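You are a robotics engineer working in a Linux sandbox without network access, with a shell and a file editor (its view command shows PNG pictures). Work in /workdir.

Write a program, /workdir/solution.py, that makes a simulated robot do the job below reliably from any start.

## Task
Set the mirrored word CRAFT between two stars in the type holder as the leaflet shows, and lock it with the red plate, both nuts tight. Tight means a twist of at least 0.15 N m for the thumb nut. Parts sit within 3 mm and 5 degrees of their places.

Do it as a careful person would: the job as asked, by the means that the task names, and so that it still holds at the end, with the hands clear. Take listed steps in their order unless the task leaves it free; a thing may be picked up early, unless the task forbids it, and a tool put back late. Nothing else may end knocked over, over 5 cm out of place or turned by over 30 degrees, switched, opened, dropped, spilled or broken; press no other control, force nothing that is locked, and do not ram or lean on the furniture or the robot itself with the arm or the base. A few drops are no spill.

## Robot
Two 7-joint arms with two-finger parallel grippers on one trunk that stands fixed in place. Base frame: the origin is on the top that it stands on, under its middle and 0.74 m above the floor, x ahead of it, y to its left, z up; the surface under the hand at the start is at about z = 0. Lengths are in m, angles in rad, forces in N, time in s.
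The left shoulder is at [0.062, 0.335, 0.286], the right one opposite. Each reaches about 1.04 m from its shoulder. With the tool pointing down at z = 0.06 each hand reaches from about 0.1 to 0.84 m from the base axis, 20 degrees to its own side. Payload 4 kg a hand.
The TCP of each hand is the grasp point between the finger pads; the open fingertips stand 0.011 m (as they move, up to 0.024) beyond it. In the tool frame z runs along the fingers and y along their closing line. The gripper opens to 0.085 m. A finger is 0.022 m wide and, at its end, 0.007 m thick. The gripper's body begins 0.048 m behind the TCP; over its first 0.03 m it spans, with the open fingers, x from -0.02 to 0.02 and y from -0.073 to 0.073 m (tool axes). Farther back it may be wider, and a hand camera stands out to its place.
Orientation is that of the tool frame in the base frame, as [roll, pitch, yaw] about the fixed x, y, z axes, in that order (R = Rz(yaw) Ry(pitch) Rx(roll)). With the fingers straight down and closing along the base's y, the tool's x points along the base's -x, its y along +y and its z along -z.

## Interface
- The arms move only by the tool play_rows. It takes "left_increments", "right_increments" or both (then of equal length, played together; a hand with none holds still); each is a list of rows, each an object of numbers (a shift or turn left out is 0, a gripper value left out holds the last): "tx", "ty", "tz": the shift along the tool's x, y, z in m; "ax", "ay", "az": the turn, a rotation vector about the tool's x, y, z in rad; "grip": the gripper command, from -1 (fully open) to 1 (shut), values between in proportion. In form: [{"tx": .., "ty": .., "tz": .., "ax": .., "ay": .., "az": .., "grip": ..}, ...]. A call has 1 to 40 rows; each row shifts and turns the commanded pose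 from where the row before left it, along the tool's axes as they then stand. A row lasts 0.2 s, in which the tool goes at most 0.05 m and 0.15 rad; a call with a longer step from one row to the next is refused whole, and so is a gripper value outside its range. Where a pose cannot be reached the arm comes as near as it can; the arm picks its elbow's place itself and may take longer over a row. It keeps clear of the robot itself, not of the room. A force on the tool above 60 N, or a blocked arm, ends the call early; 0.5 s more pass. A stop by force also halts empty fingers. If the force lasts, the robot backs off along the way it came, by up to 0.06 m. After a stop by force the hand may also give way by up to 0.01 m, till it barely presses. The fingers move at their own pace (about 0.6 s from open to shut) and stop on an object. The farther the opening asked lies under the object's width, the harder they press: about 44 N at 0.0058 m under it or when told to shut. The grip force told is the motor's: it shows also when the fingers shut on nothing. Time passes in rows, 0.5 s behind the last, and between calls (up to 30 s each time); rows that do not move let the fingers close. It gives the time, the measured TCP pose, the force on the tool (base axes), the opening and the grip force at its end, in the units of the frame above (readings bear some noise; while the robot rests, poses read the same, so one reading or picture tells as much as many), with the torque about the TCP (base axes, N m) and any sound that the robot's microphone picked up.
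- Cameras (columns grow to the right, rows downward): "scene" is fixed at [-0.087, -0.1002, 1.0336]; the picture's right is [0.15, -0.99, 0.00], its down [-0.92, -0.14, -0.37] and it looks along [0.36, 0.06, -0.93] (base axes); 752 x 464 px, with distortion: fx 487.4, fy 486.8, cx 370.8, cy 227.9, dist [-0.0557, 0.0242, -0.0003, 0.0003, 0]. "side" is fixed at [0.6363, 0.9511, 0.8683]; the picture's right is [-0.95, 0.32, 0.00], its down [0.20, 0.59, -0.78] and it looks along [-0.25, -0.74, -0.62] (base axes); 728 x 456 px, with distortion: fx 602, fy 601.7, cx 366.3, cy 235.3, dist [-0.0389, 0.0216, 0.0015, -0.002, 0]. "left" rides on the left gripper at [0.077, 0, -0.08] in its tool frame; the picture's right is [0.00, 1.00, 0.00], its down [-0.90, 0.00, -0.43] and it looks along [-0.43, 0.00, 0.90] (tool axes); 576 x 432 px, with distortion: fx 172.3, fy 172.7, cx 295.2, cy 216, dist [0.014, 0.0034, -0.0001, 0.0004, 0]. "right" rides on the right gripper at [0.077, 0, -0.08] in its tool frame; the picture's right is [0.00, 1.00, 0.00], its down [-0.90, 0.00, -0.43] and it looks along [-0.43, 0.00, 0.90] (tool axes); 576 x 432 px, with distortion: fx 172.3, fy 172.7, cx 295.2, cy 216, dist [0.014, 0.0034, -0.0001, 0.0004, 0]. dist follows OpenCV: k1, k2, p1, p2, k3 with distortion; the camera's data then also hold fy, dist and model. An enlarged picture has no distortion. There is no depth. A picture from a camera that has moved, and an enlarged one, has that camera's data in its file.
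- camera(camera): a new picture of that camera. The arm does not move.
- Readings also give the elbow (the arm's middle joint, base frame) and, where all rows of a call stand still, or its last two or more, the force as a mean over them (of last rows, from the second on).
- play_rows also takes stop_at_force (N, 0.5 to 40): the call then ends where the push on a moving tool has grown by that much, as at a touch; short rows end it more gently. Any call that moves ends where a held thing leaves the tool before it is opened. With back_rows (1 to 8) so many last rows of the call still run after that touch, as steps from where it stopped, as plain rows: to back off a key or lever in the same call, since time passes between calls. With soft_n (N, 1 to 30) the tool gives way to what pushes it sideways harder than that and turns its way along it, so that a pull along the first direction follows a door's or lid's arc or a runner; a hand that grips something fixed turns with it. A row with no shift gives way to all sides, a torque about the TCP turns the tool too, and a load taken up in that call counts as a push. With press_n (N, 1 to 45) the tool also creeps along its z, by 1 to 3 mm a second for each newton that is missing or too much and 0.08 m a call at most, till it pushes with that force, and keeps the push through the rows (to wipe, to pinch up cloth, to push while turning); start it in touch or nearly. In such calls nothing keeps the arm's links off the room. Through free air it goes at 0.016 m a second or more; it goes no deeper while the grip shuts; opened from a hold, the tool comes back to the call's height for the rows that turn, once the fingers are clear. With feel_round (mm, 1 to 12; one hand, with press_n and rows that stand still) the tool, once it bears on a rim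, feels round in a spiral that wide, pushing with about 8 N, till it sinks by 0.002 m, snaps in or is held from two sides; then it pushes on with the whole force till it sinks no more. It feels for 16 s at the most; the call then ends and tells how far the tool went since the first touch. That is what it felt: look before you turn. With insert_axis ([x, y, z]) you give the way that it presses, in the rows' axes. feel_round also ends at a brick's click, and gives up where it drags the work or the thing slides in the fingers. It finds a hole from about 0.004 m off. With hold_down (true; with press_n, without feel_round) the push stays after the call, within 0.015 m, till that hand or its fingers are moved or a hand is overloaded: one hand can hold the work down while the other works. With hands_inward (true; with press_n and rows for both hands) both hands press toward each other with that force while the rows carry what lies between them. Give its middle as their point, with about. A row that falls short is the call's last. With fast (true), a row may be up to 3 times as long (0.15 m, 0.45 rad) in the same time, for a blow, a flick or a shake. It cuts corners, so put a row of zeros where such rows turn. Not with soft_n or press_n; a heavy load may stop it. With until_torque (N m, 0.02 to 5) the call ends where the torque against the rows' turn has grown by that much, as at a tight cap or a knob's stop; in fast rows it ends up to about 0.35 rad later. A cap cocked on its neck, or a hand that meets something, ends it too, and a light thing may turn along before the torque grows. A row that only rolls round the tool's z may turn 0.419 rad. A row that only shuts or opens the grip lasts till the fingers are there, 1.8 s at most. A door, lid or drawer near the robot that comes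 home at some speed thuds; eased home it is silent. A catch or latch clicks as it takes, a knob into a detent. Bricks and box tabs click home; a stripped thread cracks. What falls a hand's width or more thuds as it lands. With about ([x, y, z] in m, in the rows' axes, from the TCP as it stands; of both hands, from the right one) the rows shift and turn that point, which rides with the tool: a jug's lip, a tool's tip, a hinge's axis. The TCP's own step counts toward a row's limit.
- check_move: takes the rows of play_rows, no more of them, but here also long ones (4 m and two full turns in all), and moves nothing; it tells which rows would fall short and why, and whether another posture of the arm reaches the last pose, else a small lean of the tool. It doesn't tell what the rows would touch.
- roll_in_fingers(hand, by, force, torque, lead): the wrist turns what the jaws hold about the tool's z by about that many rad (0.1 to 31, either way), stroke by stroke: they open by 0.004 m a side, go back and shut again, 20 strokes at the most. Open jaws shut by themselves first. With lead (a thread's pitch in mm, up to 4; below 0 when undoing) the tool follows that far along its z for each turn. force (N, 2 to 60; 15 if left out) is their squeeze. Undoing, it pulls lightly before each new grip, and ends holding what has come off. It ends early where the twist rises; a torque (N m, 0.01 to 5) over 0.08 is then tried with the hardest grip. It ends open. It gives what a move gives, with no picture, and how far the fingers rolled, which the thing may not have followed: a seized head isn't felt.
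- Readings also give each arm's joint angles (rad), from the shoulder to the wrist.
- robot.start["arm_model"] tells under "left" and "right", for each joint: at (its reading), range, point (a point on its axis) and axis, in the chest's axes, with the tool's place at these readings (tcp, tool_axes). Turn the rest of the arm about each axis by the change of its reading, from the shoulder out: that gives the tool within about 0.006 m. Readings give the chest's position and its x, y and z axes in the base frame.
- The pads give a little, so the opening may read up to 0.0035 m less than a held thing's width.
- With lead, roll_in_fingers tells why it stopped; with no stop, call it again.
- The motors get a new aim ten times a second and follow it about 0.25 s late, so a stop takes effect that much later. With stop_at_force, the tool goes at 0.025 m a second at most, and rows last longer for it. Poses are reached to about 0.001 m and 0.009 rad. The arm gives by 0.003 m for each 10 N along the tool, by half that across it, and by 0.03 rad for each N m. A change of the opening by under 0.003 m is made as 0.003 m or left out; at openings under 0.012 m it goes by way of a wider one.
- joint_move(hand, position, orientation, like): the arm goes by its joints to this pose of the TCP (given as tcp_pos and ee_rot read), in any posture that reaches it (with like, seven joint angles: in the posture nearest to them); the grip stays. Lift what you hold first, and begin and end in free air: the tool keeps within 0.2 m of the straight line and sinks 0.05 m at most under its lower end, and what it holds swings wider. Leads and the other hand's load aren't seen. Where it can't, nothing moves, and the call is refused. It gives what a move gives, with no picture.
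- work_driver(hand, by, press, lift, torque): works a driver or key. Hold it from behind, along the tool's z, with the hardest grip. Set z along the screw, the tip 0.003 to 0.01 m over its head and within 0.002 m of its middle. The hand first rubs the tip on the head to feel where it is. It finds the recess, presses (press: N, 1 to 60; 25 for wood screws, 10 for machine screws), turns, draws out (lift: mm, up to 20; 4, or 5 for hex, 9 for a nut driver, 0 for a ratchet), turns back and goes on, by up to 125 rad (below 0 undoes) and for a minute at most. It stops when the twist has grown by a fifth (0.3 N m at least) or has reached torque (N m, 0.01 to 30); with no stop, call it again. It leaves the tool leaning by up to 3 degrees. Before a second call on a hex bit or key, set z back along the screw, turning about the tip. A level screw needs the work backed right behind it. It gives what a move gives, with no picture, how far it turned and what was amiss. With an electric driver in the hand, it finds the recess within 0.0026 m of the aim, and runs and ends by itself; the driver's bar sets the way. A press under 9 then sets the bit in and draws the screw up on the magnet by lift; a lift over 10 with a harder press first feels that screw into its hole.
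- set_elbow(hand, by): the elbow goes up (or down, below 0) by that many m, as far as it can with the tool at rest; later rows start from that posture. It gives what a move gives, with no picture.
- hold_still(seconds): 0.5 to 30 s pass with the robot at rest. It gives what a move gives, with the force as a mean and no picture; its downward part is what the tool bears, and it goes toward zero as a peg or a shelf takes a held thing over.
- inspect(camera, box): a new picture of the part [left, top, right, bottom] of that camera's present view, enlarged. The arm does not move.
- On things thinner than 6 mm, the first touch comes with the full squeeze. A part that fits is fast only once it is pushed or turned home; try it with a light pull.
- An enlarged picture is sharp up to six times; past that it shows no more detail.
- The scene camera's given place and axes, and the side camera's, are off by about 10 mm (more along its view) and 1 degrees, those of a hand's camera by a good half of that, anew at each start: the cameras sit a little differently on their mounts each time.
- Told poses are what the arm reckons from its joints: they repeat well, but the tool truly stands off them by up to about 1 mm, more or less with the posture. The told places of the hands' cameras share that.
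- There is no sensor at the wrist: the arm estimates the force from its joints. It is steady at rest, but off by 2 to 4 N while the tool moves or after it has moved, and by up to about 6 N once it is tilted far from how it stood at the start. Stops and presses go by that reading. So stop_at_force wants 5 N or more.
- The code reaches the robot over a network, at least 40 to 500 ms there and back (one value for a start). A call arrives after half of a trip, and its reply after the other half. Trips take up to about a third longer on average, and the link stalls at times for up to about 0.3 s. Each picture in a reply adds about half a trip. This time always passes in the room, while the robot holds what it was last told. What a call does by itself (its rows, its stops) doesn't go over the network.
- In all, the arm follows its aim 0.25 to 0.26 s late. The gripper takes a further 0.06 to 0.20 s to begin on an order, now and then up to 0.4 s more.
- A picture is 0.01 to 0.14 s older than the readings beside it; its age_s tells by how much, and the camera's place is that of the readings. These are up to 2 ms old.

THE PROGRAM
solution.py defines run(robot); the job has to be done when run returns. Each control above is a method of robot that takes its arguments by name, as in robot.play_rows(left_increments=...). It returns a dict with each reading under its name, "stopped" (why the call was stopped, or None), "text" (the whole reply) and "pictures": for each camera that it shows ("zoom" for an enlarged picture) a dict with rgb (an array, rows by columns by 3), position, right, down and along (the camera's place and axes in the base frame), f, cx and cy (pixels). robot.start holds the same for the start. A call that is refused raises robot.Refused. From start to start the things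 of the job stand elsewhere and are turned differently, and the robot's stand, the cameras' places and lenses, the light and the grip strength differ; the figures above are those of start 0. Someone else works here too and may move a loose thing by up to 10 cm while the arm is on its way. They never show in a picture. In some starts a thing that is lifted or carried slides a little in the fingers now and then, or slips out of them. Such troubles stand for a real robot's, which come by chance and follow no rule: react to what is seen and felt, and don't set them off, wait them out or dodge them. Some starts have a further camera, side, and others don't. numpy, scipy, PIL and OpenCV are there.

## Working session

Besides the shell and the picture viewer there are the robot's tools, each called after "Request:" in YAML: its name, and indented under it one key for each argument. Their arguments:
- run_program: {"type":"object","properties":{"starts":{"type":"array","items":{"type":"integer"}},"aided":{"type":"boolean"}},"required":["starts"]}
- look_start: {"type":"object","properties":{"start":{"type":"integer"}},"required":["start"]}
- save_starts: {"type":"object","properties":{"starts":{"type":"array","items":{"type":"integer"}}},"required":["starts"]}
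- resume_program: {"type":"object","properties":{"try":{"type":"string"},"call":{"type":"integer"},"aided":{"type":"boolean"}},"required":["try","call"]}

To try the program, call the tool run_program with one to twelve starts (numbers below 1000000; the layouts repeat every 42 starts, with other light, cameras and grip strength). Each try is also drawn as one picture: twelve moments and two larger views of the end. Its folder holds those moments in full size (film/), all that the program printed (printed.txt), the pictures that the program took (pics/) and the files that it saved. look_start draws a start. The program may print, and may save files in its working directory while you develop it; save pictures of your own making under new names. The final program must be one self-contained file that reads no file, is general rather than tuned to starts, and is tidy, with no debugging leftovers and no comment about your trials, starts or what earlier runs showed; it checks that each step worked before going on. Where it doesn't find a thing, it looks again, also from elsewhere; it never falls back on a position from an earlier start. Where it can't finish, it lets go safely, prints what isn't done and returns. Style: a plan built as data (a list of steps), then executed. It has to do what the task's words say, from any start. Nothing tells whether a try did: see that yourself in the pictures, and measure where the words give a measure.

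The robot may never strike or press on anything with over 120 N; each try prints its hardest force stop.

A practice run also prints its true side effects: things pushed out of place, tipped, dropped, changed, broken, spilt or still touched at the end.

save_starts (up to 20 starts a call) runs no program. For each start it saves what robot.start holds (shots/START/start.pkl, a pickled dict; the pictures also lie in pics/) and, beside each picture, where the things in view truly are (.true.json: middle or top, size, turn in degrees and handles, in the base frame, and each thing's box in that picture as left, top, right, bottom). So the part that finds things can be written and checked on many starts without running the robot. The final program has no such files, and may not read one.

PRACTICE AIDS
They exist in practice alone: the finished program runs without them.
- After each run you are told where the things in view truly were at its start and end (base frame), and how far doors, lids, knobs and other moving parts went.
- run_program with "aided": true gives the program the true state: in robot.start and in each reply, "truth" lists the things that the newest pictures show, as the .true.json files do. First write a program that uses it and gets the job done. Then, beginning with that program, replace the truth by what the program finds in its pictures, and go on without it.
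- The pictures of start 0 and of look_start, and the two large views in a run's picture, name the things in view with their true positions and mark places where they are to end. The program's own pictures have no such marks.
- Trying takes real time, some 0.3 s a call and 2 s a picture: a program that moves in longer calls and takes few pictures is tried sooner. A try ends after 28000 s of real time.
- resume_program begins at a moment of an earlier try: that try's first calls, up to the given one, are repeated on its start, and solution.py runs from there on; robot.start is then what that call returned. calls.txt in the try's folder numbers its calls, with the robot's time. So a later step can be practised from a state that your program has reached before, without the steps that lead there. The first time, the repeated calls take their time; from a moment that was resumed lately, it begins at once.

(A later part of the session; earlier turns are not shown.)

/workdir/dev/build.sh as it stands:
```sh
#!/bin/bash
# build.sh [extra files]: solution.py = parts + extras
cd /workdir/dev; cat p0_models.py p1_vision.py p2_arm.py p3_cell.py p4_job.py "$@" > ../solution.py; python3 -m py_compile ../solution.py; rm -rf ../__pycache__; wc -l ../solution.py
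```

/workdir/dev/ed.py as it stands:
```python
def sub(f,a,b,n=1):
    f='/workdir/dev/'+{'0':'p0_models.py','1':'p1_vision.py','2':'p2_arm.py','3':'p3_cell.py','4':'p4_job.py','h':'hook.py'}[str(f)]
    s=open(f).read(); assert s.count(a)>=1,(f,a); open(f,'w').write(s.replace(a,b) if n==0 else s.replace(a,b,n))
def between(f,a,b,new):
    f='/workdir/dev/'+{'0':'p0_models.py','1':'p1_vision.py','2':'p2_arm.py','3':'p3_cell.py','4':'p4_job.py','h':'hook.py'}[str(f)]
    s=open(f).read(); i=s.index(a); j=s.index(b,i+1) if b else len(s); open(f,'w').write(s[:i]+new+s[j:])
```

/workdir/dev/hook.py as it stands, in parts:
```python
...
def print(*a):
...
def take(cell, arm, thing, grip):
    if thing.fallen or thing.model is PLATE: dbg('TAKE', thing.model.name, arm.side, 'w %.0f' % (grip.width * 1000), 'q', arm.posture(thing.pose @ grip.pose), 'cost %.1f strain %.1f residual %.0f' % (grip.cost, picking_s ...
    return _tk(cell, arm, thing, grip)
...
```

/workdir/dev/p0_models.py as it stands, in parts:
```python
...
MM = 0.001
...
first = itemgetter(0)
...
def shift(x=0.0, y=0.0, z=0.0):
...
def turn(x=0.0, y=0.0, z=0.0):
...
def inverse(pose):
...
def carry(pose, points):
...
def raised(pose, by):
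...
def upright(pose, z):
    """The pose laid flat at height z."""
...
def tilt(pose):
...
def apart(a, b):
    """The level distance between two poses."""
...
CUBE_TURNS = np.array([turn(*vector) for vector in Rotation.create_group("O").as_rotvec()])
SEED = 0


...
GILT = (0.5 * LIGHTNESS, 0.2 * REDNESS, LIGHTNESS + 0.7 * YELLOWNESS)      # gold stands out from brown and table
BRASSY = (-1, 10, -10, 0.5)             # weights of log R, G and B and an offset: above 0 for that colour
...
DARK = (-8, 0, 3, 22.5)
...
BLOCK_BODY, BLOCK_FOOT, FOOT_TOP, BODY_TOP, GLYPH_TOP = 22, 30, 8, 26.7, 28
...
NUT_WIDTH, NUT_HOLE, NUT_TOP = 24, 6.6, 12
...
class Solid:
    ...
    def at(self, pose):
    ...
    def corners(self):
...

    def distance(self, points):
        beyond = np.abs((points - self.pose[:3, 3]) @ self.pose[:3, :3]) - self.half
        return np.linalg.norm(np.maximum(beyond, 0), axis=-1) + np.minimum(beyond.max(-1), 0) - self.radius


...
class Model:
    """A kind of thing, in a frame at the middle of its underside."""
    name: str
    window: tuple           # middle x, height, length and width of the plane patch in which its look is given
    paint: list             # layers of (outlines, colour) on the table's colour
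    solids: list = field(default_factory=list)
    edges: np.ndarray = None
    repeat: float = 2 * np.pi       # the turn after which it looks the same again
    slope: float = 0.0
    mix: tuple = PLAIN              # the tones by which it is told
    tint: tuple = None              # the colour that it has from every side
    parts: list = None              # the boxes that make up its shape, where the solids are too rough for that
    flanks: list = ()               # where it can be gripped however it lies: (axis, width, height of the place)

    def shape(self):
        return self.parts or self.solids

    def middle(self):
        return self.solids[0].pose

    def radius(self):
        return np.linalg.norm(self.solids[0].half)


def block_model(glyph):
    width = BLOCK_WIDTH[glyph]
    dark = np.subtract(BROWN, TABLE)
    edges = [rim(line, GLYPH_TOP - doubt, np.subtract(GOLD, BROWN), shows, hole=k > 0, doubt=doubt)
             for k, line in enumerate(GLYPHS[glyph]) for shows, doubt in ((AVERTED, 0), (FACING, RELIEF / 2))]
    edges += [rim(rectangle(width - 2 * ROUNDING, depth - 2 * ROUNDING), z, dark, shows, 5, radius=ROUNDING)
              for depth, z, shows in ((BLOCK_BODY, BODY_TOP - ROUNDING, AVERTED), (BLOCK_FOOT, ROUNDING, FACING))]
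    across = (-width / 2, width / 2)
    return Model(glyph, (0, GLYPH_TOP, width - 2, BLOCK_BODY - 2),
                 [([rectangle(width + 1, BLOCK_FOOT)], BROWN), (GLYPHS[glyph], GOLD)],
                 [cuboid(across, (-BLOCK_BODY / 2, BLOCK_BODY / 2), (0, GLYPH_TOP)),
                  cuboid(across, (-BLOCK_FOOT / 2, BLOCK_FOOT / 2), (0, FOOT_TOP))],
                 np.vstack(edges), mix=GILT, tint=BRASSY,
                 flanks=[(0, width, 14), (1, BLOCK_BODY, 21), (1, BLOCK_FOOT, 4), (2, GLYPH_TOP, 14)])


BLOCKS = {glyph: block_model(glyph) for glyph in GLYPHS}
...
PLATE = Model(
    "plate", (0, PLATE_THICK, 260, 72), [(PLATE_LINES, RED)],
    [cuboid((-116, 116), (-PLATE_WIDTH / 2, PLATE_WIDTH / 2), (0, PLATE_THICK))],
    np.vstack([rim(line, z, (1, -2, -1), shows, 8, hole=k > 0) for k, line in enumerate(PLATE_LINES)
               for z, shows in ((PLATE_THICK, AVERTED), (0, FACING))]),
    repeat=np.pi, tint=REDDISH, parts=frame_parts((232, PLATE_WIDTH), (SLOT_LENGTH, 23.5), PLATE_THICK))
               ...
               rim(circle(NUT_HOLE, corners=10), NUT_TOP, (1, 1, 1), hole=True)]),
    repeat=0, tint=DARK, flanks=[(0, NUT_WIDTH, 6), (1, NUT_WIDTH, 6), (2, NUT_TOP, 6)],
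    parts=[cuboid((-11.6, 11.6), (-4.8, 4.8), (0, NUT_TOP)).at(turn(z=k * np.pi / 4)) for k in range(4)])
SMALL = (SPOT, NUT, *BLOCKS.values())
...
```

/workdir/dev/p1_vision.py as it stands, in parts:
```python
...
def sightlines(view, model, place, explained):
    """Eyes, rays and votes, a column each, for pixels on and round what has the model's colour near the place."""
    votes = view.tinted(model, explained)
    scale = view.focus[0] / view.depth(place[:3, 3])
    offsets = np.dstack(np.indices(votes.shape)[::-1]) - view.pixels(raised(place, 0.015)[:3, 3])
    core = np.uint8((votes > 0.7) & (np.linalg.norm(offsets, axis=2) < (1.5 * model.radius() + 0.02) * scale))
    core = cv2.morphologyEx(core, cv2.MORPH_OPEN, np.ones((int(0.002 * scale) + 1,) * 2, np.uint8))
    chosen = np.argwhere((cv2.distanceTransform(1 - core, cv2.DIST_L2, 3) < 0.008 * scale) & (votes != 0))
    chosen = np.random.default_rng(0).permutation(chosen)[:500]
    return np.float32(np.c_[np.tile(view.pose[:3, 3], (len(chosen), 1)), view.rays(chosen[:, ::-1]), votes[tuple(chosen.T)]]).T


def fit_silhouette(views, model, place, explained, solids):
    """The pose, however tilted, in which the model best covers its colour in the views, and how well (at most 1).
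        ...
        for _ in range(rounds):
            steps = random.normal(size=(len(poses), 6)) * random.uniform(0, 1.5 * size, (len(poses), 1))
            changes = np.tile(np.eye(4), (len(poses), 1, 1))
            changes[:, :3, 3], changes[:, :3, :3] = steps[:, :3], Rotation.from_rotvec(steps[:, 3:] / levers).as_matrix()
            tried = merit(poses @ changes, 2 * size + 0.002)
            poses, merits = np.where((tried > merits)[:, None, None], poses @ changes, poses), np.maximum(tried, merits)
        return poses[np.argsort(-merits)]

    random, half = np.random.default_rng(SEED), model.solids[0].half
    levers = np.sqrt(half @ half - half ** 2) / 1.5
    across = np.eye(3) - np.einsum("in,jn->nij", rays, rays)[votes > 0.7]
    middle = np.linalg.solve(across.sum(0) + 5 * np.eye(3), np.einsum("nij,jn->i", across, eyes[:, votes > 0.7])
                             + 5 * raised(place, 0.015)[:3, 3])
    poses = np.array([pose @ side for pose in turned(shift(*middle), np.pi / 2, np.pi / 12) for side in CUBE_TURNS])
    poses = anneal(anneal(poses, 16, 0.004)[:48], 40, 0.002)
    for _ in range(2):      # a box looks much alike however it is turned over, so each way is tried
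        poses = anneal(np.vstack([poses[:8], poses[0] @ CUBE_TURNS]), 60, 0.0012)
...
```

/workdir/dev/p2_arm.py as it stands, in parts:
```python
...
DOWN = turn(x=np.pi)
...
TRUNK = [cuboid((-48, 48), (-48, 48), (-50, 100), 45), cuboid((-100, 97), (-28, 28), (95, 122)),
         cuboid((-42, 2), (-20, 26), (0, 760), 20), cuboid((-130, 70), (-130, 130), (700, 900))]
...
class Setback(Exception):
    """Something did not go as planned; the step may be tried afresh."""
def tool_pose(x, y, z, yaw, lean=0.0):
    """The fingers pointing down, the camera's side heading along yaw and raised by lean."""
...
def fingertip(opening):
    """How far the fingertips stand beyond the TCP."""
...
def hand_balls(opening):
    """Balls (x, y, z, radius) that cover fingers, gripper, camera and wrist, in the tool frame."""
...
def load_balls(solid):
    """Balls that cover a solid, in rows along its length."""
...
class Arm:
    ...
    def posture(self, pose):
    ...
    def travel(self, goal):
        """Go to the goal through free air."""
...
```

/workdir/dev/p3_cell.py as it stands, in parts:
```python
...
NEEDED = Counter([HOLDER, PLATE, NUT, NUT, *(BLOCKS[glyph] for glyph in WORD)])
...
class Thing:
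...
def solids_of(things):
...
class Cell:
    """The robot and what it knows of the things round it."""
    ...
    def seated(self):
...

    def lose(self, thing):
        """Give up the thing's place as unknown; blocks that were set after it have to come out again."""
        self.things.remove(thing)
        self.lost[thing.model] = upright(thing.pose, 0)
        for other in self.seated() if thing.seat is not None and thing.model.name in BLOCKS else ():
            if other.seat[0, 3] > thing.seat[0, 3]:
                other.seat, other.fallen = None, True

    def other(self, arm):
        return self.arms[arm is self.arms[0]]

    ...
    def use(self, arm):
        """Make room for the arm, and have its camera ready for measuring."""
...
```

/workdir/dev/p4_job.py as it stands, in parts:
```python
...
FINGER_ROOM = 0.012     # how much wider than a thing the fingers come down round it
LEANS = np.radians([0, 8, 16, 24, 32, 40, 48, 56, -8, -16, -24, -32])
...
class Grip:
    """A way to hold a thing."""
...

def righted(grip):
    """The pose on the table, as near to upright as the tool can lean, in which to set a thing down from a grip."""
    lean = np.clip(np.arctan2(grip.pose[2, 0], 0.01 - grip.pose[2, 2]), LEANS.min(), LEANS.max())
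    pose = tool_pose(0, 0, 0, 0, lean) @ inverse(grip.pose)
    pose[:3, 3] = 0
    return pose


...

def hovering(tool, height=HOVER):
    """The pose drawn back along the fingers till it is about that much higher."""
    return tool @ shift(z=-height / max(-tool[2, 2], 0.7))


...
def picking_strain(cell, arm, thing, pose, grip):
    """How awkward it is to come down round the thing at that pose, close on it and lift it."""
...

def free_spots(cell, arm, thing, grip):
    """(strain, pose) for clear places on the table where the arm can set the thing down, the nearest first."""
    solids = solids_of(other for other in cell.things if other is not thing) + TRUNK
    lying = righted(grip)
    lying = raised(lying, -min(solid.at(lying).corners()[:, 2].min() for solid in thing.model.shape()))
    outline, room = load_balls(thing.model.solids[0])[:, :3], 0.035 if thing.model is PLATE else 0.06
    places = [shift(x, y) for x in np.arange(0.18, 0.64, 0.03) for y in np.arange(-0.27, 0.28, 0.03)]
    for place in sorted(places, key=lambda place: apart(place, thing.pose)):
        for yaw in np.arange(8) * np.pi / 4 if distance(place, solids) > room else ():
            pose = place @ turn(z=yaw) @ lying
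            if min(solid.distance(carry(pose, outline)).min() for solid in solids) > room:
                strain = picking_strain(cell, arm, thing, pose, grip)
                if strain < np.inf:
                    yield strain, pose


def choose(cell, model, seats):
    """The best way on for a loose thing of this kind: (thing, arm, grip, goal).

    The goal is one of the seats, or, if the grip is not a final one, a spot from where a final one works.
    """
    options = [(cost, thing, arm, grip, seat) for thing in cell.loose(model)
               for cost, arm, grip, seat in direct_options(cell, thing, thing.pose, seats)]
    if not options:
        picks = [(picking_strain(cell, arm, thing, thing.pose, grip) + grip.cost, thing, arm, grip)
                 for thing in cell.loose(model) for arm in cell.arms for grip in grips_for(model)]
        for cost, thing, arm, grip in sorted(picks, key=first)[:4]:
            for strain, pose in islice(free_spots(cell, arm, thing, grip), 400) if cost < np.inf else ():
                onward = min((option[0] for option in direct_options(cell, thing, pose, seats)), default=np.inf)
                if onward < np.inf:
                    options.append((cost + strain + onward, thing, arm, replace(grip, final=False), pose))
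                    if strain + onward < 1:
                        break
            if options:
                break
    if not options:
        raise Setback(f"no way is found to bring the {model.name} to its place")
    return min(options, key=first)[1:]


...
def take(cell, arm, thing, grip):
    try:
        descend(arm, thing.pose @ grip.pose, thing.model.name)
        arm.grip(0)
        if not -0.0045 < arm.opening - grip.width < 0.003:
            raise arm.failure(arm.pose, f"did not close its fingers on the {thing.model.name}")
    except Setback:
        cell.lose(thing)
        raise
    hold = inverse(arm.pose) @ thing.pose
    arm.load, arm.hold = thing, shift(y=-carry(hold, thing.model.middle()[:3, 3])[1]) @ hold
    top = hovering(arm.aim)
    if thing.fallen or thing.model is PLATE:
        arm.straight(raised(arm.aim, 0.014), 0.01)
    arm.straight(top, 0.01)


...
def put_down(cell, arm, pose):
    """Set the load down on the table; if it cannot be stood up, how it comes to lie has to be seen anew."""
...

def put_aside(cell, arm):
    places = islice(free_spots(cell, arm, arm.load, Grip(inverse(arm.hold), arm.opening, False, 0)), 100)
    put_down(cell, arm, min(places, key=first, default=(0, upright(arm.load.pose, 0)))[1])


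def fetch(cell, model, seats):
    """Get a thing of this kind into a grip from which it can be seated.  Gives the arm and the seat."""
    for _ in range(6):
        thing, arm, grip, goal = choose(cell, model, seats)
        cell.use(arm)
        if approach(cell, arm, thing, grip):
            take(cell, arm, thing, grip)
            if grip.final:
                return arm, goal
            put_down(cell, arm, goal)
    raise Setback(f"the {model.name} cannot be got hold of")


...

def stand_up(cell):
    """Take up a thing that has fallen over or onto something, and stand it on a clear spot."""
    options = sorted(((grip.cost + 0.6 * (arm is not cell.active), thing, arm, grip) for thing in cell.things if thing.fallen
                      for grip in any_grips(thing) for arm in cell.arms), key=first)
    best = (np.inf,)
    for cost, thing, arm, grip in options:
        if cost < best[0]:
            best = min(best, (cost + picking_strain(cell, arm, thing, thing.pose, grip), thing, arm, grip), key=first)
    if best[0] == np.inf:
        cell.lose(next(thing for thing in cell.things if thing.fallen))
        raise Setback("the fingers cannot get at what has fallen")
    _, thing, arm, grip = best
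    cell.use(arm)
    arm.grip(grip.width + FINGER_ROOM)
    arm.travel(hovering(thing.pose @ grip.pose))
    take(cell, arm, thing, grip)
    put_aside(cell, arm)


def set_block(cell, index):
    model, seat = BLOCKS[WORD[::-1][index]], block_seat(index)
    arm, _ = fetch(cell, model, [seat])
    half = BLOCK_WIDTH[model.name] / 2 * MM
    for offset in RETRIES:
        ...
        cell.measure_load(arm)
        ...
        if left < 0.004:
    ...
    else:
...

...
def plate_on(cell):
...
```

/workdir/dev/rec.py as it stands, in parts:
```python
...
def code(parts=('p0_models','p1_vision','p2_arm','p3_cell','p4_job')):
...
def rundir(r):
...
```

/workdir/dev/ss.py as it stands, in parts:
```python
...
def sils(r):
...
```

View /workdir/v/a.png

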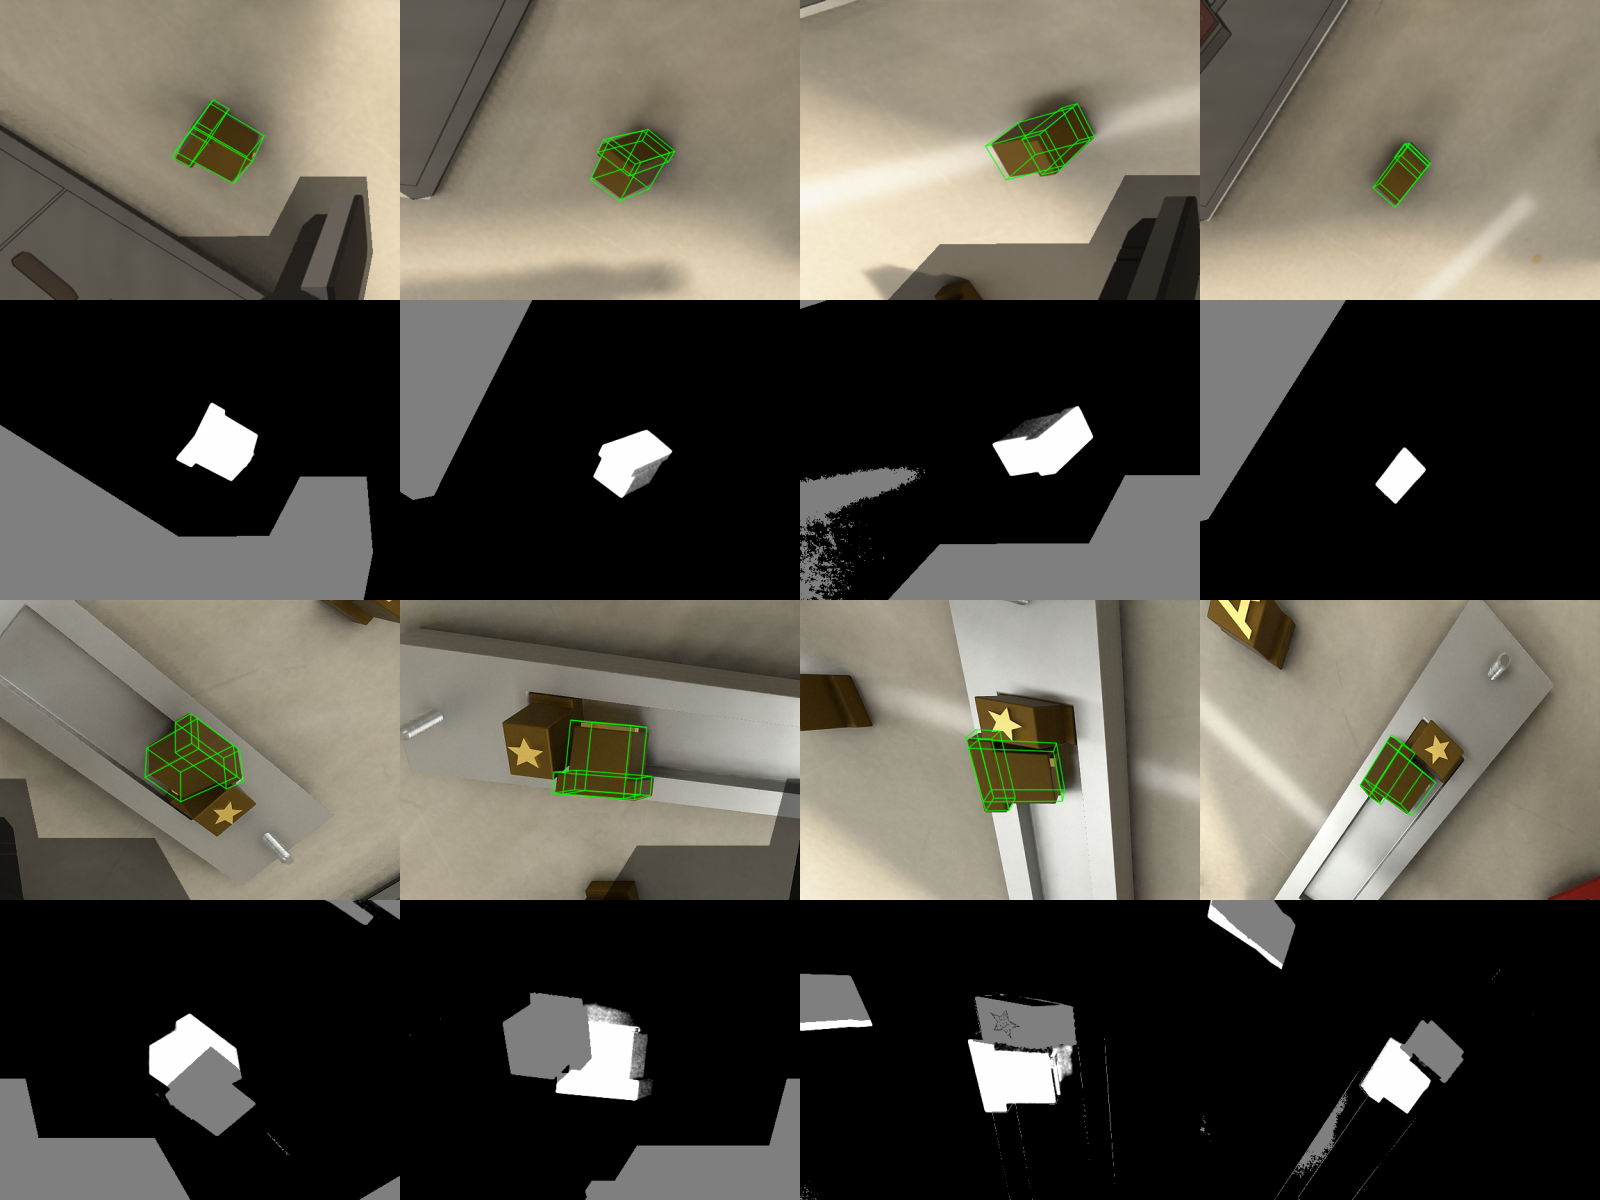

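```bash
cd /workdir/dev; cat > e8.py <<'EOF'
from ed import *
sub(0,"SEED = 0\n","")
sub(1,"default_rng(SEED)","default_rng(0)")
sub(0,'''    flanks: list = ()               # where it can be gripped however it lies: (axis, width, height of the place)
''','')
sub(0,'''mix=GILT, tint=BRASSY,
                 flanks=[(0, width, 14), (1, BLOCK_BODY, 21), (1, BLOCK_FOOT, 4), (2, GLYPH_TOP, 14)])''','mix=GILT, tint=BRASSY)')
sub(0,"tint=DARK, flanks=[(0, NUT_WIDTH, 6), (1, NUT_WIDTH, 6), (2, NUT_TOP, 6)],","tint=DARK,")
sub(0,'''    def distance(self, points):
        beyond''','''    def surface(self, spacing):
        """Points that cover the faces of the box."""
        grid = np.array(list(product(*(np.linspace(-1, 1, int(2 * half / spacing) + 2) for half in self.half))))
        return carry(self.pose, grid[np.abs(grid).max(1) == 1] * self.half)

    def distance(self, points):
        beyond''')
between(4,'def righted(grip):','def hovering(','''def resting(model, pose):
    """The pose, turned as it is, with the thing's lowest corner on the table at the origin."""
    pose = shift(*-pose[:3, 3]) @ pose
    return raised(pose, -min(solid.at(pose).corners()[:, 2].min() for solid in model.shape()))


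def rightings(model, grip):
    """The poses in which a thing can be set down from a grip with the hand off the table, the most upright first."""
    ideal = np.clip(np.arctan2(grip.pose[2, 0], 0.01 - grip.pose[2, 2]), LEANS.min(), LEANS.max())
    balls = hand_balls(grip.width)
    for lean in sorted({ideal, *LEANS}, key=lambda lean: abs(lean - ideal)):
        pose = resting(model, tool_pose(0, 0, 0, 0, lean) @ inverse(grip.pose))
        if (carry(pose @ grip.pose, balls[:, :3])[:, 2] - balls[:, 3]).min() > 0.001:
            yield pose


def pinch(points):
    """How pads that close along y, with their tips at the origin, meet the points: middle, width and firmness."""
    x, y, z = points[(np.abs(points[:, 0]) < 0.0125) & (points[:, 2] < 0.0015)].T
    on_pad = (np.abs(x) < 0.0095) & (z < -0.0015) & (z > -0.024)
    if not on_pad.any():
        return 0, 0, 0
    contacts = [np.c_[x, z][on_pad & (side * y > (side * y).max() - 0.0008)] for side in (-1, 1)]
    count = min(map(len, contacts))
    facing = count and np.linalg.norm(contacts[0].mean(0) - contacts[1].mean(0)) < 0.25 * np.ptp(y)
    return (y.min() + y.max()) / 2, np.ptp(y), np.sqrt(count) * facing


def any_grips(thing):
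    """The grips on a thing however it lies: wherever two opposite faces or edges of it meet the pads."""
    points = carry(thing.pose, np.vstack([solid.surface(0.002) for solid in thing.model.shape()]))
    lines = {(np.arctan2(-x, y), slope) for x, y, z in thing.pose[:3, :3].T for slope in (0, np.arcsin(z))
             if abs(slope) < 0.65 and abs(z) < 0.95}
    for (yaw, slope), flip, lean in product(lines, (0, np.pi), LEANS):
        frame = thing.pose @ thing.model.middle()
        frame = shift(*frame[:3, 3]) @ turn(z=yaw) @ turn(x=slope) @ tool_pose(0, 0, 0, flip, lean)
        local = carry(inverse(frame), points)
        for along, depth in product(np.arange(-12, 13, 4) * MM, np.arange(-9, 10, 3) * MM):
            middle, width, firmness = pinch(local - (along, 0, depth))
            if firmness > 2:
                tool = frame @ shift(along, middle, depth - fingertip(width))
                yield Grip(inverse(thing.pose) @ tool, width, False, 0.5 * abs(lean) + abs(slope) + 8 / firmness)


''')
between(4,'def free_spots(','def choose(','''def free_spots(cell, arm, thing, grip):
    """(cost, pose) for clear places on the table where the arm can set the thing down, the nearest first."""
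    solids = solids_of(other for other in cell.things if other is not thing) + TRUNK
    outline, room = load_balls(thing.model.solids[0])[:, :3], 0.035 if thing.model is PLATE else 0.06
    places = [shift(x, y) for x in np.arange(0.18, 0.64, 0.03) for y in np.arange(-0.27, 0.28, 0.03)]
    places = sorted((place for place in places if distance(place, solids) > room), key=lambda place: apart(place, thing.pose))
    for lying, place, yaw in product(rightings(thing.model, grip), places, np.arange(8) * np.pi / 4):
        pose = place @ turn(z=yaw) @ lying
        if min(solid.distance(carry(pose, outline)).min() for solid in solids) > room:
            strain = picking_strain(cell, arm, thing, pose, grip)
            if strain < np.inf:
                yield strain + 3 * apart(place, thing.pose) + 4 * tilt(lying), pose


''')
sub(4,"if strain + onward < 1:","if strain + onward < 1.5:")
between(4,'def put_aside(','def fetch(','''def put_aside(cell, arm):
    load = arm.load
    places = islice(free_spots(cell, arm, load, Grip(inverse(arm.hold), arm.opening, False, 0)), 100)
    right_here = shift(*load.pose[:2, 3]) @ resting(load.model, load.pose)
    put_down(cell, arm, min(places, key=first, default=(0, right_here))[1])


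''')
between(4,'def stand_up(','def set_block(','''def stand_up(cell):
    """Take up a thing that has fallen over or onto something, and stand it on a clear spot."""
    fallen = [thing for thing in cell.things if thing.fallen]
    cost, thing, arm, grip = min((best_rescue(cell, thing) for thing in fallen), key=first)
    if cost == np.inf:
        neighbours = [other for other in cell.things if other.model in SMALL[1:] and not other.fallen
                      and apart(other.pose, thing.pose) < 0.06]
        if neighbours:
            return cell.shift_away(min(neighbours, key=lambda other: apart(other.pose, thing.pose)))
        cell.lose(thing)
        raise Setback(f"the fingers cannot get at the fallen {thing.model.name}")
    cell.use(arm)
    arm.grip(grip.width + FINGER_ROOM)
    arm.travel(hovering(thing.pose @ grip.pose))
    take(cell, arm, thing, grip)
    put_aside(cell, arm)


''')
sub(4,'def choose(cell, model, seats):','''def best_rescue(cell, thing):
    """(cost, thing, arm, grip) for the best way to take up a fallen thing so that it can be stood up."""
    options = []
    for grip in any_grips(thing):
        lying = next(rightings(thing.model, grip), DOWN)
        options += [(grip.cost + 4 * tilt(lying) + 0.6 * (arm is not cell.active), arm, grip) for arm in cell.arms]
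    best = np.inf, thing, None, None
    for cost, arm, grip in sorted(options, key=first):
        if cost < best[0]:
            best = min(best, (cost + picking_strain(cell, arm, thing, thing.pose, grip), thing, arm, grip), key=first)
    return best


def choose(cell, model, seats):''')
sub(4,"-0.0045 < arm.opening - grip.width < 0.003:","-(0.4 * grip.width if thing.fallen else 0.0045) < arm.opening - grip.width < 0.003:")
between(3,'    def lose(self, thing):','    def other(self','''    def shift_away(self, thing):
        """Have the thing moved to a clear spot; blocks that were set after it have to come out, too."""
        later = [other for other in self.seated() if thing.seat is not None and thing.model.name in BLOCKS
                 and other.seat[0, 3] > thing.seat[0, 3] and other.model.name in BLOCKS]
        for other in (thing, *later):
            other.seat, other.fallen = None, True

    def lose(self, thing):
        """Give up the thing's place as unknown."""
        self.shift_away(thing)
        self.things.remove(thing)
        self.lost[thing.model] = upright(thing.pose, 0)

''')
sub('h',"np.degrees(tilt(righted(grip)))","np.degrees(tilt(next(rightings(thing.model, grip), DOWN)))")
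EOF
python3 e8.py; cat > t14.py <<'EOF'
# t14.py run state: plan the rescue offline
import sys,time; sys.path.insert(0,'/workdir/dev')
from rec import *
m=code()
MOD={x.name:x for x in (*m.BLOCKS.values(),m.SPOT,m.HOLDER,m.PLATE,m.REST,m.NUT,m.LEAFLET)}
def state(r,k):
    things,arms,rest,active,start,readings=pickle.load(open(rundir(r)+f'/state{k}.pkl','rb'))
    class R: pass
    R.start=start; c=m.Cell(R)
    c.things=[m.Thing(**{**t,'model':MOD[t['model']]}) for t in things]
    for arm,d in zip(c.arms,arms): arm.__dict__.update(d)
    c.__dict__.update(rest); c.readings.update(readings); c.lost={MOD[a]:b for a,b in c.lost.items()}
    c.active=next((a for a in c.arms if a.side==active),None); return c
if __name__=='__main__':
  from ss import sils
  import ss
  S=sils(31)
  for k,st in ((0,2),(1,100),(2,100),(3,101),(4,103)):
    c=state(31,st); c.things=[t for t in c.things if not t.fallen]
    s=S[k]; p,_=ss.m.fit_silhouette(s['views'](),s['model'],s['place'],s['ex'],s['so'])
    th=m.Thing(MOD[s['model'].name],p,fallen=True); c.things.append(th)
    t=time.time(); n=len(list(m.any_grips(th))); t1=time.time()
    cost,_,arm,g=m.best_rescue(c,th)
    print(k,n,'cost %.1f'%cost,'%.1fs %.1fs'%(t1-t,time.time()-t1),arm and (arm.side,arm.posture(p@g.pose),'w %.1f gc %.1f'%(g.width*1e3,g.cost),'res %.0f'%np.degrees(m.tilt(next(m.rightings(th.model,g))))))
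EOF
ls ../runs/031*/state*; python3 t14.py
```

```text
../runs/031_start0/state1.pkl
../runs/031_start0/state100.pkl
../runs/031_start0/state101.pkl
../runs/031_start0/state102.pkl
../runs/031_start0/state103.pkl
../runs/031_start0/state104.pkl
../runs/031_start0/state105.pkl
../runs/031_start0/state106.pkl
../runs/031_start0/state107.pkl
../runs/031_start0/state108.pkl
../runs/031_start0/state109.pkl
../runs/031_start0/state110.pkl
../runs/031_start0/state111.pkl
../runs/031_start0/state15.pkl
../runs/031_start0/state2.pkl
../runs/031_start0/state3.pkl
../runs/031_start0/state4.pkl
0 3525 cost 3.1 0.4s 1.5s ('left', array([ 0.55, -1.24,  0.05, -1.  , -0.56, -0.  ]), 'w 22.1 gc 2.2', 'res 5')
1 4056 cost 7.6 0.4s 1.1s ('left', array([ 0.47, -1.  ,  0.04,  1.51, -0.56, -0.06]), 'w 16.0 gc 1.1', 'res 94')
2 3861 cost 1.7 0.5s 0.9s ('left', array([ 0.35, -0.06,  0.03,  1.7 , -0.56, -0.  ]), 'w 16.9 gc 1.0', 'res 9')
3 3417 cost 2.2 0.4s 0.9s ('left', array([ 0.41, -0.94,  0.04, -1.4 , -0.56, -0.  ]), 'w 16.4 gc 1.1', 'res 17')
4 3724 cost 11.6 0.5s 19.6s ('right', array([ 0.38,  0.77,  0.05, -0.59, -0.  , -0.  ]), 'w 33.5 gc 2.7', 'res 105')
```

```bash
cd /workdir/dev; cat > e9.py <<'EOF'
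from ed import *
sub(4,"        if not -(0.4 * grip.width if thing.fallen else 0.0045) < arm.opening - grip.width < 0.003:","        if not (0.009 if thing.fallen else grip.width - 0.0045) < arm.opening < grip.width + 0.003:")
sub(4,'''        neighbours = [other for other in cell.things if other.model in SMALL[1:] and not other.fallen
                      and apart(other.pose, thing.pose) < 0.06]
''','''        neighbours = [other for other in cell.things if other.model in set(SMALL) & set(NEEDED) and not other.fallen
                      and (other.seat is None or not plate_on(cell)) and apart(other.pose, thing.pose) < 0.06]
''')
EOF
python3 e9.py; ./build.sh hook.py xd.py
```

```text
2116 ../solution.py
```

Request:
run_program:
  starts: [0,1]
  aided: true

```text
start 0: the program ran to its end; ended at 1194 s after 753 calls; force stops 0; side effects: none; picture: runs/032_start0/film.png
truly, at the start (base frame, m): type holder middle [0.239, -0.086, 0.019], turned -173.0 degrees; star type block middle [0.339, 0.111, 0.014], turned 58.0 degrees; letter t type block middle [0.279, 0.048, 0.014], turned -157.0 degrees; letter f type block middle [0.327, 0.289, 0.014], turned 39.0 degrees; letter a type block middle [0.336, 0.032, 0.014], turned 11.0 degrees; letter r type block middle [0.364, 0.36, 0.014], turned 128.0 degrees; letter c type block middle [0.17, 0.001, 0.014], turned -129.0 degrees; star type block middle [0.206, 0.171, 0.014], turned -134.0 degrees; keeper plate middle [0.342, -0.312, 0.015], turned -107.0 degrees; thumb nut middle [0.15, -0.177, 0.006], turned -32.0 degrees; thumb nut middle [0.195, -0.255, 0.006], turned -55.0 degrees; leaflet middle [0.592, 0.034, 0.133], turned -88.0 degrees; plate rest middle [0.342, -0.312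, 0.006], turned -107.0 degrees; letter l type block middle [0.34, 0.22, 0.014], turned -87.0 degrees; eraser middle [0.67, -0.55, 0.006], turned -104.0 degrees; letter k type block middle [0.27, 0.16, 0.014], turned -93.0 degrees
truly, at the end (base frame, m): type holder middle [0.239, -0.086, 0.019], turned -173.0 degrees; star type block middle [0.245, -0.086, 0.026], turned -172.0 degrees; letter t type block middle [0.339, -0.073, 0.026], turned -173.0 degrees; letter f type block middle [0.322, -0.076, 0.026], turned -173.0 degrees; letter a type block middle [0.303, -0.077, 0.026], turned -173.0 degrees; letter r type block middle [0.282, -0.081, 0.026], turned -173.0 degrees; letter c type block middle [0.262, -0.083, 0.026], turned -173.0 degrees; star type block middle [0.356, -0.071, 0.026], turned -173.0 degrees; keeper plate middle [0.281, -0.027, 0.003], turned 8.0 degrees; thumb nut middle [0.15, -0.177, 0.006], turned -32.0 degrees; thumb nut middle [0.195, -0.255, 0.006], turned -55.0 degrees; plate rest middle [0.342, -0.312, 0.006], turned -107.0 degrees; eraser middle [0.67, -0.55, 0.006], turned -104.0 degrees; letter l type block middle [0.34, 0.22, 0.014], turned -87.0 degrees
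Done: find the leaflet
Done: find the parts
Setback in 'set block 1, *': practice drop of *
Done: find the parts
Done: stand up what has fallen
Done: set block 1, *
Setback in 'set block 2, T': practice drop of T
Done: find the parts
Done: stand up what has fallen
Setback in 'set block 2, T': the T is no longer where it was
Done: find the parts
Done: set block 2, T
Setback in 'set block 3, F': practice drop of F
Done: find the parts
Done: stand up what has fallen
Done: find the parts
Done: stand up what has fallen
Done: set block 3, F
Setback in 'set block 4, A': practice drop of A
Done: find the parts
Done: stand up what has fallen
Done: set block 4, A
Setback in 'set block 5, R': practice drop of R
Done: find the parts
Done: stand up what has fallen
Done: set block 5, R
Setback in 'set block 6, C': practice drop of C
Done: find the parts
Done: stand up what has fallen
Done: set block 6, C
Done: set block 7, *
Setback in 'lay the plate on': practice drop of plate
Done: find the parts
Setback in 'lay the plate on': no way is found to bring the plate to its place
Done: find the parts
Setback in 'lay the plate on': no way is found to bring the plate to its place
Done: find the parts
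Setback in 'lay the plate on': no way is found to bring the plate to its place
Done: find the parts
Setback in 'lay the plate on': no way is found to bring the plate to its place
Done: find the parts
Setback in 'lay the plate on': no way is found to bring the plate to its place
Done: find the parts
Setback in 'lay the plate on': no way is found to bring the plate to its place
Done: find the parts
Setback in 'lay the plate on': no way is found to bring the plate to its place
Done: find the parts
Setback in 'lay the plate on': no way is found to bring the plate to its place
Done: find the parts
Setback in 'lay the plate on': no way is found to bring the plate to its place
Done: find the parts
Done: take the hands away
Not done: lay the plate on; put a nut on the stud at the free end; put a nut on the stud at the handle
real time 1062, sim 1194, calls 753, pictures 189

start 1: the program ran to its end; ended at 1226 s after 795 calls; force stops 0; side effects: none; picture: runs/032_start1/film.png
truly, at the start (base frame, m): type holder middle [0.336, 0.094, 0.019], turned -88.0 degrees; star type block middle [0.465, 0.26, 0.014], turned -19.0 degrees; letter t type block middle [0.239, 0.143, 0.014], turned 65.0 degrees; letter f type block middle [0.093, 0.126, 0.014], turned -167.0 degrees; letter a type block middle [0.234, 0.483, 0.014], turned -158.0 degrees; letter r type block middle [0.37, 0.52, 0.014], turned -140.0 degrees; letter c type block middle [0.167, 0.362, 0.014], turned -74.0 degrees; star type block middle [0.224, 0.433, 0.014], turned 160.0 degrees; keeper plate middle [0.423, -0.087, 0.015], turned -91.0 degrees; thumb nut middle [0.248, 0.097, 0.006], turned 110.0 degrees; thumb nut middle [0.173, -0.146, 0.006], turned -68.0 degrees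; plate rest middle [0.423, -0.087, 0.006], turned -91.0 degrees; leaflet middle [0.642, 0.215, 0.133], turned -105.0 degrees; letter l type block middle [0.39, 0.37, 0.014], turned -87.0 degrees; letter k type block middle [0.32, 0.31, 0.014], turned -93.0 degrees
truly, at the end (base frame, m): type holder middle [0.336, 0.095, 0.019], turned -88.0 degrees; star type block middle [0.332, 0.212, 0.026], turned -88.0 degrees; letter t type block middle [0.332, 0.195, 0.026], turned -88.0 degrees; letter f type block middle [0.333, 0.178, 0.026], turned -88.0 degrees; letter a type block middle [0.333, 0.158, 0.026], turned -88.0 degrees; letter r type block middle [0.335, 0.137, 0.026], turned -88.0 degrees; letter c type block middle [0.335, 0.118, 0.026], turned -88.0 degrees; star type block middle [0.336, 0.099, 0.026], turned -88.0 degrees; keeper plate middle [0.279, 0.173, 0.003], turned -87.0 degrees; thumb nut middle [0.241, 0.098, 0.006], turned 116.0 degrees; thumb nut middle [0.173, -0.146, 0.006], turned -68.0 degrees; letter l type block middle [0.39, 0.37, 0.014], turned -87.0 degrees; letter k type block middle [0.32, 0.31, 0.014], turned -93.0 degrees
Done: find the leaflet
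Done: find the parts
Setback in 'set block 1, *': practice drop of *
Done: find the parts
Done: stand up what has fallen
Done: find the parts
Done: stand up what has fallen
Done: set block 1, *
Setback in 'set block 2, T': practice drop of T
Done: find the parts
Done: stand up what has fallen
Done: set block 2, T
Setback in 'set block 3, F': practice drop of F
Done: find the parts
Done: stand up what has fallen
Done: set block 3, F
Setback in 'set block 4, A': practice drop of A
Done: find the parts
Done: stand up what has fallen
Done: set block 4, A
Setback in 'set block 5, R': practice drop of R
Done: find the parts
Done: stand up what has fallen
Done: set block 5, R
Setback in 'set block 6, C': practice drop of C
Done: find the parts
Done: stand up what has fallen
Done: set block 6, C
Done: set block 7, *
Setback in 'lay the plate on': practice drop of plate
Done: find the parts
Setback in 'lay the plate on': no way is found to bring the plate to its place
Done: find the parts
Setback in 'lay the plate on': no way is found to bring the plate to its place
Done: find the parts
Setback in 'lay the plate on': no way is found to bring the plate to its place
Done: find the parts
Setback in 'lay the plate on': no way is found to bring the plate to its place
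Done: find the parts
Setback in 'lay the plate on': no way is found to bring the plate to its place
Done: find the parts
Setback in 'lay the plate on': no way is found to bring the plate to its place
Done: find the parts
Setback in 'lay the plate on': no way is found to bring the plate to its place
Done: find the parts
Setback in 'lay the plate on': no way is found to bring the plate to its place
Done: find the parts
Setback in 'lay the plate on': no way is found to bring the plate to its place
Done: find the parts
Done: take the hands away
Not done: lay the plate on; put a nut on the stud at the free end; put a nut on the stud at the handle
real time 1097, sim 1226, calls 795, pictures 190
```

```bash
cd /workdir/dev; for s in 0 1; do grep -E "SIL|truth|DROP|TAKE|STOP|no longer" ../runs/032_start$s/dbg.txt | cut -c1-150; python3 tr.py 32_start$s | grep -v "letter . type" ; done; python3 - <<'EOF'
import cv2,numpy as np,glob
ims=[]
for s in (0,1):
    f=sorted(glob.glob(f'/workdir/runs/032_start{s}/pics/*right.png')+glob.glob(f'/workdir/runs/032_start{s}/pics/*left.png'),key=lambda f:int(f.split('/')[-1].split('_')[0]))[-1]
    ims.append(cv2.resize(cv2.imread(f),None,fx=1.4,fy=1.4))
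cv2.imwrite('/workdir/v/a.png',np.hstack(ims))
EOF
```

```text
[ 75  32 114.0] DROP * at [-9.65 24.11 98.57|616.1 65.6 -104.2]
[ 99  40 138.4] SIL * 7 views merit 0.89 centre [380.91 -63.91  39.7 ] tilt 42 up [-0.02 -0.67  0.74] (1.5s)
[ 99  40 138.4]    truth star type block [381. -64.  40.] tilt 43 yaw 87.0
[105  41 156.1] TAKE * right w 16 q [0.42 0.7  0.05 2.4  0.   0.02] cost 0.7 strain 0.4 residual 0
[156  50 228.6] DROP T at [-45.44 75.53 85.05|78.2 154.3 -134.2]
[180  58 254.7] SIL T 7 views merit 0.91 centre [ 394.55 -174.41    8.94] tilt 93 up [ 1.   -0.02 -0.05] (1.6s)
[180  58 254.7]    truth letter t type block [ 395. -175.    9.] tilt 90 yaw 161.0
[186  59 275.0] TAKE T right w 22 q [ 0.27  0.94  0.03  1.88 -0.56  0.02] cost 1.6 strain 0.7 residual 5
[201  60 321.6] >> Setback in 'set block 2, T': the T is no longer where it was
[219  66 344.2] SIL T 5 views merit 0.94 centre [ 629.95 -239.21   13.09] tilt 1 up [-0.01 -0.    1.  ] (0.6s)
[219  66 344.2]    truth letter t type block [ 630. -240.   14.] tilt 0 yaw -91.0
[280  79 452.0] DROP F at [-35.40 -23.56 50.30|100.7 74.0 156.5]
[304  87 475.1] SIL F 7 views merit 0.91 centre [308.64  -7.4    9.14] tilt 90 up [-1.   -0.02 -0.  ] (1.9s)
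[304  87 475.1]    truth letter f type block [309.  -7.   9.] tilt 90 yaw 165.0
[310  88 490.1] TAKE F right w 30 q [ 0.41  0.95  0.04 -1.26  0.   -0.02] cost 1.9 strain 0.0 residual 42
[347  96 548.1] SIL F 7 views merit 0.90 centre [215.56  90.08   9.26] tilt 88 up [-1.   -0.05  0.03] (1.8s)
[347  96 548.1]    truth letter f type block [216.  90.   9.] tilt 90 yaw 1.0
[353  97 568.2] TAKE F right w 23 q [ 0.42  1.44  0.03  1.71 -0.28 -0.  ] cost 1.4 strain 0.0 residual 16
[406 106 654.2] DROP A at [-96.77 15.68 91.60|326.8 -175.3 -471.4]
[430 114 676.0] SIL A 7 views merit 0.90 centre [ 377.72 -145.39   10.11] tilt 90 up [ 1.   -0.01 -0.  ] (2.1s)
[430 114 676.0]    truth letter a type block [ 379. -145.   11.] tilt 90 yaw 51.0
[436 115 688.3] TAKE A left w 22 q [ 0.55 -0.66  0.03  1.54 -0.56  0.01] cost 1.7 strain 0.2 residual 2
[491 124 782.5] DROP R at [11.56 -6.53 77.34|31.7 132.7 92.4]
[515 132 805.9] SIL R 7 views merit 0.87 centre [ 227.28 -105.3    29.08] tilt 91 up [ 1.   -0.01 -0.01] (1.8s)
[515 132 805.9]    truth letter r type block [ 228. -106.   30.] tilt 90 yaw -128.0
[521 133 817.8] TAKE R left w 22 q [ 0.47 -0.81  0.05  1.36 -0.56 -0.  ] cost 1.8 strain 0.2 residual 3
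[572 142 907.3] DROP C at [-25.07 -71.61 98.74|-29.0 -437.3 -83.0]
[596 150 934.3] SIL C 7 views merit 0.87 centre [267.47   8.13   8.56] tilt 90 up [ 1.   -0.01  0.  ] (2.0s)
[596 150 934.3]    truth letter c type block [268.   8.  10.] tilt 90 yaw -11.0
[604 151 957.9] TAKE C right w 22 q [ 0.38  1.27  0.03  1.63 -0.28  0.01] cost 1.3 strain 0.3 residual 18
[686 171 1072.5] TAKE plate left w 44 q [ 0.67 -1.12  0.04 -0.74  0.14  0.  ] cost 0.4 strain 0.1 residual 0
[695 171 1089.2] DROP plate at [9.17 -17.73 55.13|178.7 172.1 -3070.7]
[721 179 1116.7] SIL plate 7 views merit 0.88 centre [280.86 -26.03   5.48] tilt 2 up [-0.02  0.03  1.  ] (3.6s)
[721 179 1116.7]    truth keeper plate [281. -27.   3.] tilt 0 yaw 8.0
689 -> 690 keeper plate [ 341. -312.   15.] -107.0 0 -> [ 341. -312.   29.] -107.0 0
690 -> 691 keeper plate [ 341. -312.   29.] -107.0 0 -> [ 343. -305.   65.] -107.0 0
692 -> 693 keeper plate [ 343. -305.   64.] -107.0 0 -> [289. -61.  59.] 11.0 9
693 -> 694 keeper plate [289. -61.  59.] 11.0 9 -> [281. -27.   3.] 8.0 0
[ 94  38 135.6] DROP * at [90.14 71.66 73.67|175.9 -213.7 -87.9]
[115  45 155.1] SIL * 6 views merit 0.89 centre [489.13  49.96  13.53] tilt 92 up [-0.87 -0.5  -0.04] (1.3s)
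[115  45 155.1]    truth star type block [489.  50.  14.] tilt 97 yaw -27.0
[124  47 190.6] TAKE * right w 28 q [ 0.58  0.76  0.03  2.12 -0.    0.04] cost 1.3 strain 1.4 residual 90
[160  54 232.4] SIL * 6 views merit 0.89 centre [457.38 137.34   7.17] tilt 91 up [ 1.   -0.   -0.01] (2.0s)
[160  54 232.4]    truth star type block [457. 138.   8.] tilt 90 yaw -82.0
[168  55 249.1] TAKE * left w 22 q [ 0.37 -0.03  0.03  1.73 -0.56 -0.  ] cost 2.0 strain 0.0 residual 3
[224  65 339.3] DROP T at [90.53 17.11 90.65|-110.0 452.2 320.8]
[248  73 361.4] SIL T 7 views merit 0.87 centre [346.92  95.84  28.9 ] tilt 87 up [-1.   -0.01  0.06] (2.7s)
[248  73 361.4]    truth letter t type block [347.  96.  29.] tilt 90 yaw -66.0
[254  74 371.5] TAKE T right w 22 q [ 0.64  1.2   0.05  0.68 -0.56 -0.01] cost 1.9 strain 0.0 residual 0
[312  84 465.6] DROP F at [39.41 -2.10 71.83|-33.4 -475.0 -8.9]
[336  92 488.8] SIL F 7 views merit 0.88 centre [414.18 117.98   7.8 ] tilt 90 up [ 1.   -0.01  0.  ] (1.8s)
[336  92 488.8]    truth letter f type block [414. 118.   9.] tilt 90 yaw -8.0
[342  93 500.4] TAKE F right w 22 q [ 0.5   1.22  0.03  1.81 -0.56  0.01] cost 1.6 strain 0.0 residual 2
[413 104 635.7] DROP A at [36.92 37.73 55.55|63.3 -313.9 71.1]
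[437 112 658.2] SIL A 7 views merit 0.88 centre [447.34  95.25  10.02] tilt 90 up [-1.   -0.   -0.01] (1.7s)
[437 112 658.2]    truth letter a type block [447.  96.  11.] tilt 90 yaw 149.0
[443 113 669.2] TAKE A right w 22 q [ 0.56  1.08  0.03  1.53 -0.42 -0.  ] cost 1.3 strain 0.0 residual 10
[500 123 762.2] DROP R at [83.57 67.57 60.91|125.3 -64.3 -687.5]
[524 131 783.4] SIL R 7 views merit 0.89 centre [415.5   35.38  13.46] tilt 104 up [ 0.04  0.97 -0.25] (2.0s)
[524 131 783.4]    truth letter r type block [416.  36.  13.] tilt 102 yaw 97.0
[530 132 799.8] TAKE R left w 20 q [ 0.35 -1.01  0.05 -2.04 -0.56  0.04] cost 2.0 strain 1.6 residual 16
[593 142 918.0] STOP stopped in row 11 (left hand): the force on the tool changed by as much as was asked; the commanded pose now lies on the row's li
[609 143 943.2] DROP C at [57.68 -27.47 49.85|322.6 13.9 -46.8]
[633 151 963.2] SIL C 7 views merit 0.90 centre [265.82  87.01   8.79] tilt 90 up [-1.    0.01  0.01] (2.4s)
[633 151 963.2]    truth letter c type block [266.  87.  10.] tilt 90 yaw -21.0
[639 152 975.9] TAKE C right w 30 q [ 0.47  1.38  0.03  1.42 -0.42  0.01] cost 1.9 strain 0.0 residual 18
[730 172 1121.5] TAKE plate right w 44 q [ 0.43  0.58  0.04  0.98 -0.   -0.  ] cost 0.1 strain 0.0 residual 8
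[739 172 1135.4] DROP plate at [-16.40 -0.18 66.36|-156.8 -72.3 -2.5]
[763 180 1155.9] SIL plate 7 views merit 0.80 centre [278.96 174.3    9.54] tilt 13 up [-0.03 -0.23  0.97] (3.8s)
[763 180 1155.9]    truth keeper plate [279. 173.   3.] tilt 0 yaw -87.0
92 -> 93 keeper plate [423. -87.  15.] -91.0 0 -> [423. -89.  15.] -91.0 0
498 -> 499 keeper plate [423. -89.  15.] -91.0 0 -> [424. -93.  15.] -91.0 0
733 -> 734 keeper plate [424. -93.  15.] -91.0 0 -> [424. -93.  29.] -91.0 0
734 -> 735 keeper plate [424. -93.  29.] -91.0 0 -> [423. -93.  65.] -91.0 0
736 -> 737 keeper plate [423. -93.  65.] -91.0 0 -> [334. 172.  69.] -88.0 10
737 -> 738 keeper plate [334. 172.  69.] -88.0 10 -> [279. 173.   3.] -87.0 0
```

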